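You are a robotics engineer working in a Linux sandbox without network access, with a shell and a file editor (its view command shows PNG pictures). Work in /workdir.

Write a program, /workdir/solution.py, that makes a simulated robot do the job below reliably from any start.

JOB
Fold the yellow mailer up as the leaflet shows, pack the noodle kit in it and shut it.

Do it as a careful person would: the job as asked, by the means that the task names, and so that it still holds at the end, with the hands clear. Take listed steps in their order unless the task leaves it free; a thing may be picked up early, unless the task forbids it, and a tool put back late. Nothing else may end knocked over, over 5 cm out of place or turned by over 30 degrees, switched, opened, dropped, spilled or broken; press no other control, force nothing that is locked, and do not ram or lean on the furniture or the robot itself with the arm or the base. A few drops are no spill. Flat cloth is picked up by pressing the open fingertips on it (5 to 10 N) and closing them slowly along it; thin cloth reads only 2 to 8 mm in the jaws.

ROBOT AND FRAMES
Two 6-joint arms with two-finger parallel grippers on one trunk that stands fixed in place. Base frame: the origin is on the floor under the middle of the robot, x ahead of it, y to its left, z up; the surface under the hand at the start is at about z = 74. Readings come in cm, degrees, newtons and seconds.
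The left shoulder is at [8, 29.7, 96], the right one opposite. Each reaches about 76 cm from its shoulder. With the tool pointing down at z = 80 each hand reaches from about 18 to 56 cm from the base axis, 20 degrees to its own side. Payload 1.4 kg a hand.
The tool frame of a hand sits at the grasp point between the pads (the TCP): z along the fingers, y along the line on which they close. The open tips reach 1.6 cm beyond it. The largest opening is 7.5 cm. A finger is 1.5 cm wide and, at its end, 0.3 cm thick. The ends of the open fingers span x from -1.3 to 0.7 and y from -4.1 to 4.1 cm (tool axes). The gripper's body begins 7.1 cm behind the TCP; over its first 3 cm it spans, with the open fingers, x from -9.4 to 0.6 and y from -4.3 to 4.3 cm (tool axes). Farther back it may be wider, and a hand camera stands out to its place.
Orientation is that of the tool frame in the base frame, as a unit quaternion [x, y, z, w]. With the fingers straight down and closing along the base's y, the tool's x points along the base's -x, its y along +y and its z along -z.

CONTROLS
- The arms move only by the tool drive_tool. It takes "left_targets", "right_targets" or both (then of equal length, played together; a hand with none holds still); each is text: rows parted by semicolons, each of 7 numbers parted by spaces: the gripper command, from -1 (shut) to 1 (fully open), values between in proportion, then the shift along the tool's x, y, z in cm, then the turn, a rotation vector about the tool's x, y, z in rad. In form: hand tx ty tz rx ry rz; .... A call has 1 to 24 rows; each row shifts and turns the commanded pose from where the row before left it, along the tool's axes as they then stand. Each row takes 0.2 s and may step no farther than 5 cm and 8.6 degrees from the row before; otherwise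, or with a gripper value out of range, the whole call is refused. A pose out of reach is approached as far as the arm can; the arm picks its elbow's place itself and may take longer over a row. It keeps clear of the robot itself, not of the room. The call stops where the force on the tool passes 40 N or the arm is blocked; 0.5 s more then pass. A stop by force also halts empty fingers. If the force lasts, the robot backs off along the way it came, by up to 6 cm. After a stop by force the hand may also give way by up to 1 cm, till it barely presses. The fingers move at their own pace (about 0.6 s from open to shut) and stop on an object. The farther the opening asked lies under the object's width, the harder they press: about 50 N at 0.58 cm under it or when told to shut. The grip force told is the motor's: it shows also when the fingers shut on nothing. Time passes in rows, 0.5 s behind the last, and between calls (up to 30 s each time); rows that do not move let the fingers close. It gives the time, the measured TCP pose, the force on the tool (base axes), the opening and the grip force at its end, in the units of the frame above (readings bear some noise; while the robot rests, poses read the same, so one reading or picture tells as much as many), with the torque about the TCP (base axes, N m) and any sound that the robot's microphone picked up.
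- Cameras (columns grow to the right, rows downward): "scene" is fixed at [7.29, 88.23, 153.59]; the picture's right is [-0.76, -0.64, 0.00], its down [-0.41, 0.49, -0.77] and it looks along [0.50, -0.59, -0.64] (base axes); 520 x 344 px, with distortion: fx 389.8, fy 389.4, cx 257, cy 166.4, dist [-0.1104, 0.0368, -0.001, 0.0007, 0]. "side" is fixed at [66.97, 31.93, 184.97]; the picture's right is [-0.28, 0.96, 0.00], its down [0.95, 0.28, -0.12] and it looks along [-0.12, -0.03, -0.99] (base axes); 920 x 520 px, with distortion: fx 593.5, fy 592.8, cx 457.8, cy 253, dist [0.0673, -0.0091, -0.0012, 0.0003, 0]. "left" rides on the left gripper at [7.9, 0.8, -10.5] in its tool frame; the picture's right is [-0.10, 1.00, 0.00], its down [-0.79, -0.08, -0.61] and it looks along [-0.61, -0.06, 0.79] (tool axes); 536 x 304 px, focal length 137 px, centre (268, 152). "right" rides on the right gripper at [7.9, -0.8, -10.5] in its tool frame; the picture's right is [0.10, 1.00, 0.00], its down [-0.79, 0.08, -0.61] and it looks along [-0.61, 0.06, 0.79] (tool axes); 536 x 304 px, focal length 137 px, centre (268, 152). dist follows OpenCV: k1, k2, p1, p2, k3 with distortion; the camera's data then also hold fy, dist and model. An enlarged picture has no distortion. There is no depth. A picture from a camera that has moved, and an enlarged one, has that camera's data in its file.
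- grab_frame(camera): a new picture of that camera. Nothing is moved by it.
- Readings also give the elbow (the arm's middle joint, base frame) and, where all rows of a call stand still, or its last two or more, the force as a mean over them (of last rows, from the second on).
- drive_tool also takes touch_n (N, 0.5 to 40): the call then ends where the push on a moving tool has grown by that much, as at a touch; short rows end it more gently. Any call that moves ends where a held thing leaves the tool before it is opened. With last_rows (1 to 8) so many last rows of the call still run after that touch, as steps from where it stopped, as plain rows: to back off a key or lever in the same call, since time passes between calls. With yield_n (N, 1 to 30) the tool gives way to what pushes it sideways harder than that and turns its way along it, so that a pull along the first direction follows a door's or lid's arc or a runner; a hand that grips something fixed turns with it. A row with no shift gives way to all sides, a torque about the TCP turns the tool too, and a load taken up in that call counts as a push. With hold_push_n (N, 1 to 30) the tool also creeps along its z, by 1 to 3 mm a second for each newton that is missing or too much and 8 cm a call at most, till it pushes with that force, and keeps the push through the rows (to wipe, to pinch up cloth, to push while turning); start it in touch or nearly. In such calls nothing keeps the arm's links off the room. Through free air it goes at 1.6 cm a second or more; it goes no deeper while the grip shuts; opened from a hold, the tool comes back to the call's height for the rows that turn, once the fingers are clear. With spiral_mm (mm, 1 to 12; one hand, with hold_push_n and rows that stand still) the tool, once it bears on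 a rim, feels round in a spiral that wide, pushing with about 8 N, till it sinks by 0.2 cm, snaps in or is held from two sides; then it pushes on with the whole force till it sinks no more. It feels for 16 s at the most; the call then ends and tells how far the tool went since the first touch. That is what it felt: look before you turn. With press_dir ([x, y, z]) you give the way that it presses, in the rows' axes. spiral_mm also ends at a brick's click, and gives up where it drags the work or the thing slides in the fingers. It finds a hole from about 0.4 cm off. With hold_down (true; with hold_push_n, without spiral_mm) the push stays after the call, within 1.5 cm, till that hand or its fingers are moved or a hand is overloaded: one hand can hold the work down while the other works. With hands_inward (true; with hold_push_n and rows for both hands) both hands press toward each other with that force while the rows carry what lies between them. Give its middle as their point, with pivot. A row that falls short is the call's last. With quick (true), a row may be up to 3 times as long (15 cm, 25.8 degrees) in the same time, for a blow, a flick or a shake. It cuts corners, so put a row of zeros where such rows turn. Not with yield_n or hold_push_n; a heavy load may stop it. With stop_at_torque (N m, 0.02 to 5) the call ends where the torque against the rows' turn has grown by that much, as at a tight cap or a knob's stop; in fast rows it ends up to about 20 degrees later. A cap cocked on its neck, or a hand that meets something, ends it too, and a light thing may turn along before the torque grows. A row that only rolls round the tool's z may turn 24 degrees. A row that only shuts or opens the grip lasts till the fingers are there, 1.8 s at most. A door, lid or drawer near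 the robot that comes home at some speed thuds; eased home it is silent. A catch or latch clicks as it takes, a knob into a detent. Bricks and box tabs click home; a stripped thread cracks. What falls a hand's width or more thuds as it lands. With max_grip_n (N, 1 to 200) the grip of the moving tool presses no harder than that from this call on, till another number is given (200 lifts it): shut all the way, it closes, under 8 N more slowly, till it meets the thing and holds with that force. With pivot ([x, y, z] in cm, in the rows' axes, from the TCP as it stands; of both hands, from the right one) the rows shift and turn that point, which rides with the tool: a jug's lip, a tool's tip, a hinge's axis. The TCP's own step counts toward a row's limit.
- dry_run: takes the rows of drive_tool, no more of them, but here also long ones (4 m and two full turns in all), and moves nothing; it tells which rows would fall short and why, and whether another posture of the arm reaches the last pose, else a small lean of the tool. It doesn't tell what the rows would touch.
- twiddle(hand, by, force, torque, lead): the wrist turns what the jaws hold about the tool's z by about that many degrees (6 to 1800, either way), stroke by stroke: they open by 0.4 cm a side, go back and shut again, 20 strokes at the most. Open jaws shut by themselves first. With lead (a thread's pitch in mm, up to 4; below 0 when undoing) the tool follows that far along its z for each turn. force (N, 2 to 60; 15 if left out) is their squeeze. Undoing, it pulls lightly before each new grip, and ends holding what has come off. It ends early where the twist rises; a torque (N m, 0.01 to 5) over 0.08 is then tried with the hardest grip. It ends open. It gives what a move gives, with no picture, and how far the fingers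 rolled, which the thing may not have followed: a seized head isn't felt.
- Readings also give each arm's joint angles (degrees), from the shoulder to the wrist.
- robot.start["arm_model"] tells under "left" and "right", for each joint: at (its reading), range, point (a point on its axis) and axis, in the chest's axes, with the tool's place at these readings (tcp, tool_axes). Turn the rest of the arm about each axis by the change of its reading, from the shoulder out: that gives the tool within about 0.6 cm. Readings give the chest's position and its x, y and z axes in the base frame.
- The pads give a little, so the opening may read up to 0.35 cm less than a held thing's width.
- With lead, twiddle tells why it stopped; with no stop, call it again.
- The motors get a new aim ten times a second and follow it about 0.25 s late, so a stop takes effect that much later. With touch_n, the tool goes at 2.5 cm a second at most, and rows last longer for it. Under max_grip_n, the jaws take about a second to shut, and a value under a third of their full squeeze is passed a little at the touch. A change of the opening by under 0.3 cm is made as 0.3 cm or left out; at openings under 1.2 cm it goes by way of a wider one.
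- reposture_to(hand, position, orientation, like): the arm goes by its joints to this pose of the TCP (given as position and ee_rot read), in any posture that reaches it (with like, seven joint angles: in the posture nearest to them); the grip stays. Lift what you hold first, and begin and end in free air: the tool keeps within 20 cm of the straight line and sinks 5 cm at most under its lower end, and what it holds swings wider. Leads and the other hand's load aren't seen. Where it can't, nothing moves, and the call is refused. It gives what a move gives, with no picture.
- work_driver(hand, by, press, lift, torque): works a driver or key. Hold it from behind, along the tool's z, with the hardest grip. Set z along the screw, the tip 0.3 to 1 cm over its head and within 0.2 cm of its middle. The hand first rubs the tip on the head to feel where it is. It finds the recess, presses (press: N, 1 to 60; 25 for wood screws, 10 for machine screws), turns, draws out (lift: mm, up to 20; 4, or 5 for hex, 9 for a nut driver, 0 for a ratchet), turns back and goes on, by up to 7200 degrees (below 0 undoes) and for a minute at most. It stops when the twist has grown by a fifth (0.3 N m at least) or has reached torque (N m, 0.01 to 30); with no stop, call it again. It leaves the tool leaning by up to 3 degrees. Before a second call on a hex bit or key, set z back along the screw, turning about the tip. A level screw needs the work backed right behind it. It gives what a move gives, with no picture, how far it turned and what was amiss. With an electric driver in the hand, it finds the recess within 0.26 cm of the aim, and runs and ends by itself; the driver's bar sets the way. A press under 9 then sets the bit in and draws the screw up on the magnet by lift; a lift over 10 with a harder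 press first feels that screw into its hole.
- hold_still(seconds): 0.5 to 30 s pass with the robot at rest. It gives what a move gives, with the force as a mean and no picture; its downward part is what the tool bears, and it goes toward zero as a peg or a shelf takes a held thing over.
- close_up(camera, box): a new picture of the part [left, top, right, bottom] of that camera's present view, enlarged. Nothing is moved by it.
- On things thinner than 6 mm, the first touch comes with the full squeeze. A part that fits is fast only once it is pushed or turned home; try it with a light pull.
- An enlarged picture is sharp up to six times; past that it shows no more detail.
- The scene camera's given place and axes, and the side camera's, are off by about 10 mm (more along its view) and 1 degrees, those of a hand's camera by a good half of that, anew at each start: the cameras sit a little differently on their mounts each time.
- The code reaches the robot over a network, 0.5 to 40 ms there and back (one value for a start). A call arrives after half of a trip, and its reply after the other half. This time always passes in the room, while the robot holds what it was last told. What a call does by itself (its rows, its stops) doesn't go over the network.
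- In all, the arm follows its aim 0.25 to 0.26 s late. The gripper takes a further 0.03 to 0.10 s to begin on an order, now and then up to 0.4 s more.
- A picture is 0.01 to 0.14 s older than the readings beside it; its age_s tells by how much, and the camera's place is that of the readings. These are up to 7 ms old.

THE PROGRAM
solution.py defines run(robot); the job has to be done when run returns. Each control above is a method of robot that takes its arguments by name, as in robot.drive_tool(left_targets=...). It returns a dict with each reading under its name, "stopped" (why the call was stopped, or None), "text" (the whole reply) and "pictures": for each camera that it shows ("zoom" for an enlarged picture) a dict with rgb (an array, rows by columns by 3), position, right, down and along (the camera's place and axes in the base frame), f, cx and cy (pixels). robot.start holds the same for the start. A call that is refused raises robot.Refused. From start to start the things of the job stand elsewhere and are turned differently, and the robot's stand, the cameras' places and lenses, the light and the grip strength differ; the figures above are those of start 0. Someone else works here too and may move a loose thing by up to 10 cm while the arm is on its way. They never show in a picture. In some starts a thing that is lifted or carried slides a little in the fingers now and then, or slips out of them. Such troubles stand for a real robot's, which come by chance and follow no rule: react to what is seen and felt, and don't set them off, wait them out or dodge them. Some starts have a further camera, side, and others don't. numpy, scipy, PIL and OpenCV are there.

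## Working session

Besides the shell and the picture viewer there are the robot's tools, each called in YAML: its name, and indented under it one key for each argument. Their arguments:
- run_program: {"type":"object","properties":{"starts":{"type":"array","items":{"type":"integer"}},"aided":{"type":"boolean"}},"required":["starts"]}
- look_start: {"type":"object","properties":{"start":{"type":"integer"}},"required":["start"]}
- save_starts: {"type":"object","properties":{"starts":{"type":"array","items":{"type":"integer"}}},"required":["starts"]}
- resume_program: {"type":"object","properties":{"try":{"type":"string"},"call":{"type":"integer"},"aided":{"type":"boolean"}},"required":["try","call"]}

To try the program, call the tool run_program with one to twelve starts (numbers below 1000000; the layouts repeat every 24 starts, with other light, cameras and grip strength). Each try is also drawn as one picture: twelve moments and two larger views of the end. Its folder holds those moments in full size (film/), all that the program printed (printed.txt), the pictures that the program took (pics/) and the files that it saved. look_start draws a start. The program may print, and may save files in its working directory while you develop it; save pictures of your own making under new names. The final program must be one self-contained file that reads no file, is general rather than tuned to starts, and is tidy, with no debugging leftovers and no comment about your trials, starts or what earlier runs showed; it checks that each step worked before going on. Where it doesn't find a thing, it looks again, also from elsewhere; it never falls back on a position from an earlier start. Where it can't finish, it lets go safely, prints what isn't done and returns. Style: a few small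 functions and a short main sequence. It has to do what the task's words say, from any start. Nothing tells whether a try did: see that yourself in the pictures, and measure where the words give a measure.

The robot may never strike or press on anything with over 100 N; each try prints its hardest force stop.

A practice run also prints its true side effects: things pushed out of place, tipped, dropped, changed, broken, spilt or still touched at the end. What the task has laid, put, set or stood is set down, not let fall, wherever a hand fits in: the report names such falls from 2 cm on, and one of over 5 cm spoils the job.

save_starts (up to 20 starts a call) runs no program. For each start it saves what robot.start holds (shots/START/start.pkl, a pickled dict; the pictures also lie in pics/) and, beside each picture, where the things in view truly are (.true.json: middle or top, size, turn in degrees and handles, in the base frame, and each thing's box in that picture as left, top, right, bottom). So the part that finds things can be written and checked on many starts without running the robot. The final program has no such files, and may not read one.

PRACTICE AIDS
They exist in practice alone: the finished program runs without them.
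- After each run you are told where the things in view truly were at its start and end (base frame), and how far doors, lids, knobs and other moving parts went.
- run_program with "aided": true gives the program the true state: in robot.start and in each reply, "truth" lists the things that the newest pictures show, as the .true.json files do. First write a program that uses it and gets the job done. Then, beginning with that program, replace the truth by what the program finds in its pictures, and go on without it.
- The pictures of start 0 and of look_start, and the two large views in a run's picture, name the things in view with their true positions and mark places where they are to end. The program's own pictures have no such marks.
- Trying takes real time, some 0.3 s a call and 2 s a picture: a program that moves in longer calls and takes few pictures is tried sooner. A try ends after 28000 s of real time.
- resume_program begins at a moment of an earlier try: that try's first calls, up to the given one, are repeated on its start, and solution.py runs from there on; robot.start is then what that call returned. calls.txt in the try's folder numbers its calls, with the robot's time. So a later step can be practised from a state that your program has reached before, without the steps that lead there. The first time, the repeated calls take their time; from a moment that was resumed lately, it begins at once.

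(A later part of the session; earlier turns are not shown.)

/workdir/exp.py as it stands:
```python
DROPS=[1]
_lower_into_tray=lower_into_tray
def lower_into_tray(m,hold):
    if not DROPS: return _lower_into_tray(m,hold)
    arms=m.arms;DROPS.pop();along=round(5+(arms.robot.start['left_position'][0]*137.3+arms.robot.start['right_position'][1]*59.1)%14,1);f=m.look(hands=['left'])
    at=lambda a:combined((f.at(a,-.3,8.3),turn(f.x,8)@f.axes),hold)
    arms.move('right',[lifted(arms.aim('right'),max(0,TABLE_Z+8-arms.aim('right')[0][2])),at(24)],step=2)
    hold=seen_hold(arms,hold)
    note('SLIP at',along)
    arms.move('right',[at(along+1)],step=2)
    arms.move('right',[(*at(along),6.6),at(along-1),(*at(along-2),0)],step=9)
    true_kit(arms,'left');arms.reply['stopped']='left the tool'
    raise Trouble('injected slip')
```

```bash
cd /workdir; sed -i '1i TRIES=0' exp.py; ./mk.sh none; grep -n "TRIES\|UNTIL\|RESUME" solution.py | head; cat src/steps.py | sed -n 1,330p
```

```text
1547:    if not RESUME: return _calibrate(arms)
1548:    m,after=restore(arms.robot,RESUME);arms.errors,arms.command,arms.gap=m.arms.errors,m.arms.command,m.arms.gap
1552:    if not RESUME: checkpoint(m,'calibrated')
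1559:    ST['depth']=1;_attempt(arms,what,step,done,TRIES or tries);ST['depth']=0
1561:    if TAGS[ST['i']]==UNTIL: raise Enough
1567:TRIES=0
1581:UNTIL='none'
1582:RESUME={}


# ---- Holding and moving ----

FLAT_HOME, HOME, KIT_REST = Frame(41, 1, 2), Frame(42, 0, -90), Frame(67, -25, 185)


def let_go(arms, hands=HANDS):
    """Opens the jaws on whatever they hold and draws back the hands that are down."""
    for hand in hands:
        pose = arms.pose(hand)
        if np.linalg.norm(pose[0][:2] - HOME.place[:2]) < 22 or pose[0][2] < TABLE_Z + 10:
            with suppress(Trouble):
                arms.move(hand, [(*pose, min(WIDEST, 2 * arms.width(hand) + 2)), pose, pose, pose, lifted(backed(pose, 7), 3)], step=2)


@contextmanager
def drawing_back(arms, hand):
    """In trouble this hand goes first, while the other still holds the mailer."""
    try:
        yield
    except Trouble:
        let_go(arms, [hand])
        raise


@contextmanager
def holding_down(arms, hand, pose, force, height, aside=(0, 0, 0)):
    """The shut fingertips press on a place meanwhile. They come down and leave a little aside of it."""
    arms.gap[hand] = 0
    arms.travel({hand: (pose[0] + aside + 2 * UP, pose[1])}, height)
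    touch = arms.feel_down({hand: lifted(pose, 1)})[hand]
    note('touch', hand, round(touch[0][2] - pose[0][2], 2))  #dev
    arms.move(hand, [loaded(hand, touch, -force * UP)], step=1)
    with drawing_back(arms, other(hand)):
        yield
    arms.move(hand, [lifted(touch, .5), lifted(touch, 6), (touch[0] + aside + 10 * UP, touch[1])])


def shut_on_card(arms, hand, poses):
    arms.move(hand, [*poses, (*poses[-1], 0), poses[-1], poses[-1]], max_grip_n=25)
    if not .04 < arms.width(hand) < .5:
        raise Trouble('the jaws did not get the card')


def pinch(arms, hand, poses, depth, height, gap):
    """Comes down over an upright panel and shuts the jaws on it at the last of the poses."""
    arms.gap[hand] = gap
    arms.travel({hand: backed(poses[0], depth)}, height)
    shut_on_card(arms, hand, poses)


def release(arms, hand, pose):
    arms.move(hand, [pose, (*lifted(pose, .2), 3), lifted(pose, .2), lifted(pose, 8)], step=2)


@contextmanager
def holding_wall(mailer, hand, lean=0):
    """Pinches the front wall, slides the mailer to where both hands reach all of it, and bears down meanwhile."""
    def grip(f):
        out = SIDE[hand] * f.x
        return f.at(5 * SIDE[hand], -6.6 + 3 * sin(lean), 3), tool_axes(out, 18 * out + lean * f.y)

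    arms, start = mailer.arms, mailer.frame
    entry = grip(start)[0] - .6 * start.y, grip(start)[1]
    pinch(arms, hand, [entry, grip(start)], 6, OVER_LID if start.local(arms.aim(hand)[0])[1] > 0 else 12, 4.6)
    legs = 2 + int(abs(wrap(start.yaw - HOME.yaw)) / 15)
    arms.move(hand, [lifted(grip(start.toward(HOME, share)), .15) for share in np.linspace(0, 1, legs)], step=1.5)
    arms.move(hand, [loaded(hand, grip(HOME), -12 * UP)], step=1)
    mailer.frame = HOME
    with drawing_back(arms, other(hand)):
        yield mailer.look(hands=[other(hand)])
    release(arms, hand, grip(HOME))


def bring_home(mailer):
    """Slides the tray back if it has strayed. Gives its frame."""
    f = mailer.frame
    if np.linalg.norm(f.place - HOME.place) > 3.5 or abs(wrap(f.yaw - HOME.yaw)) > 10:
        with holding_wall(mailer, 'left' if f.place[1] > 0 else 'right'):
            pass
        mailer.look()
    return mailer.frame


def drag_blank(arms, start, goal):
    """Draws the flat blank over the table by a fingertip of each hand."""
    middle, way = start.toward(goal, .5), [start.toward(goal, share) for share in np.linspace(0, 1, 7)]

    def path(hand, height):
        spot = middle.local(middle.place + (0, -10 * SIDE[hand], height))
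        return leaning(hand, lambda lean: [(f.at(*spot), tool_axes(turn(UP, f.yaw - middle.yaw) @ toward_shoulder(hand, middle.at(*spot)),
                                                                   lean * toward_shoulder(hand, f.at(*spot)))) for f in way], 10)

    arms.gap.update(left=0, right=0)
    arms.travel({hand: lifted(path(hand, 0)[0], 2) for hand in HANDS}, 8)
    touch = arms.feel_down({hand: lifted(path(hand, 0)[0], 1) for hand in HANDS})
    note('touch', *[round(touch[h][0][2] - TABLE_Z, 2) for h in HANDS])  #dev
    paths = {hand: path(hand, touch[hand][0][2] - TABLE_Z) for hand in HANDS}
    arms.move_both({hand: [loaded(hand, pose, -7 * UP) for pose in paths[hand]] for hand in HANDS}, step=1.5)
    with suppress(Trouble):
        for _ in range(3):
            short = {hand: (paths[hand][-1][0] - arms.pose(hand)[0]) * (1, 1, 0) for hand in HANDS}
            arms.move_both({hand: [(arms.aim(hand)[0] + short[hand], arms.aim(hand)[1])] for hand in HANDS}, step=1)
    angles(arms, 'dragged', hands=HANDS)  #dev
    arms.move_both({hand: [arms.pose(hand), lifted(arms.pose(hand), 5)] for hand in HANDS}, step=1.5)


def place_blank(mailer):
    """Brings the blank before the robot with its lid to the left, on a track that keeps the lid clear of all else."""
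    def track(yaw):
        return Frame(*FLAT_HOME.place[:2] + (np.interp(yaw, (30, 60), (0, 8)), .5 * max(0, -100 - yaw)), yaw)

    for _ in range(12):
        f = mailer.look()
        yaw = wrap(f.yaw)
        off, askew = np.linalg.norm(track(yaw).place - f.place), yaw - FLAT_HOME.yaw
        if off < 2 and abs(askew) < 6:
            return
        goal = track(yaw if off > 8 else yaw - np.clip(askew + 3 * np.sign(askew), -45, 45))
        note('drag to', goal.place[:2], round(goal.yaw))  #dev
        drag_blank(mailer.arms, f, f.toward(goal, min(1, 20 / max(1, off))))
    raise Trouble('the blank would not slide into place')


# ---- Folding the tray ----

class Crease:
    """A crease on the table and the way that its panel swings."""

    def __init__(self, place, inward):
        self.place, self.inward = place, inward
        self.along = np.cross(UP, inward)
        self.along *= -np.sign(self.along[0])

    def at(self, radius, angle):
        return self.place + radius * (sin(angle) * UP - cos(angle) * self.inward)

    def angle(self, point):
        return np.degrees(np.arctan2((point - self.place)[2], (self.place - point) @ self.inward))

    def axes(self, lean, tilt=15):
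        """A tool whose jaws close across the crease and that leans outward and a little toward the robot."""
        return tool_axes(self.along, -lean * self.inward) @ turn((0, 1, 0), -tilt)


WALL, BASE, LID = 6.2, 13.2, 24.7
PRIES = cycle([(45, 3, 2.5, 0), (45, 3, 3, .3), (60, 8, 2.8, .15), (75, 5, 2.8, .45)])


def pry(arms, hand, crease, width):
    """Takes the flat blank up about a crease: the fingertips push against its edge and carry it up.
    Where they lose the edge, they try with another twist, lean and push."""
    for twist, lean, push, press in islice(PRIES, 4):
        axes = tool_axes(crease.along * cos(twist) + crease.inward * sin(twist), 9 * crease.along + lean * crease.inward)
        arms.gap[hand] = 0
        arms.travel({hand: (crease.at(width + 1.8, 0) + 2 * UP, axes)}, 4)
        table = arms.feel_down({hand: (crease.at(width + 1.8, 0) + UP, axes)})[hand][0][2] - TABLE_Z - press
        edge = lambda angle, inside: (crease.at(width, angle) + inside * crease.inward + table * UP, axes)
        arms.move(hand, [edge(-1.2, -1.8), edge(-1.2, push)], step=.7)
        arms.move(hand, [edge(angle, push) for angle in (*np.arange(-.6, 3.1, .6), *range(5, 45, 3))])
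        angles(arms, 'pried %d %d %.1f table %.2f' % (twist, lean, push, table), hands=[hand])  #dev
        kept = arms.lag(hand) @ crease.inward > .6
        if kept:
            arms.wait(5)
        arms.move(hand, [edge(40, -2), edge(25, -5)], step=2)
        if kept:
            return
    raise Trouble('the edge of the blank could not be lifted')


def get_under(arms, hand, crease, width):
    """Puts the fingertips under a panel that has been pried up and stays a little raised."""
    outside, under = ((crease.at(radius, 0) + 1.2 * UP, crease.axes(63)) for radius in (width + 3, width - 1.5))
    arms.gap[hand] = 0
    arms.travel({hand: outside}, 5)
    arms.move(hand, [under], step=2)
    angles(arms, 'under', hands=[hand])  #dev


def sweep(arms, hand, crease, stations):
    """Pushes a panel up from below by stations of (radius, angle, lean)."""
    arms.push(hand, [(crease.at(radius, angle), crease.axes(lean)) for radius, angle, lean in stations], step=1.5)
    angles(arms, 'swept', hands=[hand])  #dev


def overfold(arms, hand, crease, lean):
    """Presses a wall far in and keeps it there till the crease has set."""
    for angle in range(136, 161, 2):
        arms.move(hand, [(crease.at(4.3, angle), crease.axes(lean))])
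        if crease.angle(arms.pose(hand)[0]) > 141:
            break
    arms.wait(25)
    angles(arms, 'over %d tip %d' % (angle, crease.angle(arms.pose(hand)[0])), hands=[hand])  #dev
    arms.move(hand, [(crease.at(4.3, angle), crease.axes(min(55, 170 - angle))) for angle in range(130, 69, -20)]
              + [(crease.at(14, 35), crease.axes(45))], step=1.5)


def bracing_base(mailer, height, aside):
    f = mailer.frame
    return holding_down(mailer.arms, 'left', (f.at(0, 1.8), tool_axes(-f.x, -38 * f.x - 8 * f.y)), 16, height, -aside * f.y)


def front_crease(f):
    return Crease(f.at(3.5, -6.6), f.y)


def raise_ends(mailer):
    """Bends the back and the front crease so far that both ends of the blank stay off the table."""
    place_blank(mailer)
    arms, f = mailer.arms, mailer.frame
    with holding_down(arms, 'left', (f.at(3, 9.7), tool_axes(-f.x, 42 * f.y)), 18, 10):
        pry(arms, 'right', Crease(f.at(3, 6.6), f.y), BASE + WALL)
        get_under(arms, 'right', front_crease(f), WALL - 1.5)
    with bracing_base(mailer, 10, 0):
        sweep(arms, 'right', front_crease(f), [(4.3, 30, 62), (4.3, 72, 58)])
        arms.move('right', [(front_crease(f).at(10, 20), front_crease(f).axes(60))])


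def fold_back_wall(mailer):
    arms, f = mailer.arms, mailer.frame
    crease = Crease(f.at(0, 6.6), -f.y)
    with holding_down(arms, 'right', (f.at(0, -5), tool_axes(-f.x, -45 * f.y)), 18, 10):
        get_under(arms, 'left', crease, LID)
        sweep(arms, 'left', crease, [(22, 5, 64), (22, 15, 66), (22, 25, 68), (21, 38, 70), (18, 50, 72), (13, 65, 72), (11, 85, 68),
                                     (8, 100, 62), (4.6, 105, 58), (4.3, 120, 50)])
        overfold(arms, 'left', crease, 25)


def fold_front_wall(mailer):
    arms, crease = mailer.arms, front_crease(mailer.frame)
    with bracing_base(mailer, OVER_LID, 4):
        get_under(arms, 'right', crease, WALL)
        sweep(arms, 'right', crease, [(4.3, 42, 62), (4.3, 85, 55), (4.3, 115, 42)])
        overfold(arms, 'right', crease, 36)


# An ear is swept by rows of (radius, angle, height, lean, roll); a back ear is pushed low, lest its wall tip forward.
EAR_SWEEP = {'front': [(11, -22, 3.6, 44, 76), (7.5, -35, 2.4, 44, 76), (5, -42, 2.4, 44, 76), (4.2, -20, 2.4, 44, 76),
                       (4.2, 10, 2.4, 44, 76), (4.2, 40, 2.4, 44, 76), (4.2, 70, 2.4, 44, 76)],
             'back': [(10, -24, 3.6, 58, 0), (7.5, -38, 1.6, 58, 0), (5.6, -45, 1.5, 58, 0), (5, -20, 1.5, 58, 0),
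                      (4.8, 10, 1.6, 58, 0), (4.5, 40, 2.3, 55, 0), (4.3, 60, 2.6, 48, 20), (4.2, 80, 2.6, 44, 55)]}
EAR_OVERFOLD = [(4.2, 100, 2.4, 44, 74), (4.2, 120, 2.3, 40, 74), (4.2, 150, 1.9, 36, 74)]
EAR_RETREAT = [(4.2, 120, 2.1, 40, 74), (4.5, 100, 2.4, 44, 74), (5, 70, 2.4, 44, 74), (7, 40, 2.4, 44, 74), (11, 30, 4, 44, 74)]


def fold_ear(arms, hand, f, wall):
    out, end = SIDE[hand] * f.x, 1 if wall == 'back' else -1

    def at(radius, angle, height, lean, roll):
        return (f.at(SIDE[hand] * (10.3 + radius * cos(angle)), end * (6.9 - radius * sin(angle)), height),
                tool_axes(-out * sin(roll) - f.y * cos(roll), lean * out - (5 + 2 * end + 12 * cos(roll)) * f.y))

    arms.gap[hand] = 0
    arms.travel({hand: at(*EAR_SWEEP[wall][0])}, 9)
    arms.push(hand, [at(*row) for row in EAR_SWEEP[wall] + EAR_OVERFOLD], step=1.5)
    arms.wait(10)
    angles(arms, 'ear', hands=[hand])  #dev
    arms.move(hand, [at(*row) for row in EAR_RETREAT], step=2)


def fold_ears(mailer, hand):
    with holding_wall(mailer, other(hand), -3) as f:
        for wall in ('front', 'back'):
            fold_ear(mailer.arms, hand, f, wall)


def wing_grip(f, hand, wing, forward=0.):
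    """The jaws on a wing of the upright lid that is folded by so many degrees."""
    out = SIDE[hand] * f.x
    pose = f.at(13.3 * SIDE[hand], 6.6 - forward, 13.5), tool_axes(out, 46 * out)
    return swung(pose, f.at(9.76 * SIDE[hand], 6.6 - forward), -SIDE[hand] * UP, wing)


def stand_lid(mailer, hand):
    """Takes the lid by a wing, stands the back wall upright on its ears and bends the wing back out of the side's way."""
    arms, f = mailer.arms, mailer.frame
    behind = 14.5 * cos(mailer.folds['back'])
    pinch(arms, hand, [wing_grip(f, hand, 0, -behind), wing_grip(f, hand, 0)], 5, 17, WIDEST)
    angles(arms, 'wing held', hands=[hand])  #dev
    arms.move(hand, [wing_grip(f, hand, wing, .3) for wing in (0, -9, -18, -18, -18, -18)])
    angles(arms, 'wing back', hands=[hand])  #dev
    loose = wing_grip(f, hand, -5)
    arms.move(hand, [loose, (*loose, 4), backed(loose, 6)])
    angles(arms, 'stood', hands=[hand])  #dev


# The inner wall is rolled over by rows of (its angle from upright, the upper fingertip's radius, lean).
ROLL = [(20, 2.6, 60), (40, 2.8, 58), (60, 3.1, 55), (90, 3.5, 48), (120, 3.9, 36), (142, 4.1, 16), (158, 4.2, -9)]


def roll_over(arms, hand, root):
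    """The upper fingertip rolls the inner wall over while the lower one backs the outer wall. Gives the pose of the jaws, shut on both."""
    def fork(angle, radius, lean):
        inside = .4 * sin(angle / 2) + radius * sin(angle)
        gap = (inside + np.interp(angle, (20, 90), (.9, 0)) + 4 * max(0, -sin(lean))) / cos(lean)
        upper = root.place + inside * root.inward + (6.4 + radius * cos(angle)) * UP
        return upper - gap / 2 * (sin(lean) * UP + cos(lean) * root.inward), root.axes(lean), gap

    for row in ROLL:
        arms.push(hand, [fork(*row)], step=1, max_grip_n=30)
        angles(arms, str(row), hands=[hand], cam=hand)  #dev
    for _ in range(3):
        arms.move(hand, [(*fork(180, 3.9, lean)[:2], 0) for lean in (-9, -9, -9, -6, -3, -1, -1)], step=1)
        angles(arms, 'shut', hands=[hand], cam=hand)  #dev
        if .45 < arms.width(hand) < .75:
            return arms.pose(hand)
    raise Trouble('an inner wall would not roll over')


# The inner wall is stroked down by rows of (depth, rocking angle, grip).
STROKES = [(.3, 0, 7), (.6, 0, 7), (.8, 0, 7), (1, -2.5, 7), (1.1, 2.5, 7), (1.2, -4, 7), (1.3, 4, 7),
           (1.5, 0, 12), (1.7, -2.5, 12), (1.8, 2.5, 12), (2, 0, 17), (2.1, -2.5, 17), (2.2, 2.5, 17)]


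def seat_tabs(arms, hand, root, pose, clicked):
    """Squares the jaws to both walls of a side, eases their grip and strokes the inner wall down, rocking a little, till its tabs click home."""
    def rocked(depth, angle):
        return swung(lifted(pose, -depth), pose[0], np.cross(UP, root.inward), angle)

    for lean in (0, 2.5, -2.5, 5, 0):
        for grip in (30, 12, 7):
            arms.move(hand, [rocked(0, lean)] * 5, max_grip_n=grip)
        angles(arms, 'eased %.1f' % lean, hands=[hand], cam=hand)  #dev
        if arms.width(hand) < .72:
            break
    for depth, rock, grip in STROKES:
        if clicked():
            break
        arms.move(hand, [rocked(depth, lean + rock)] * 2, max_grip_n=grip)
```

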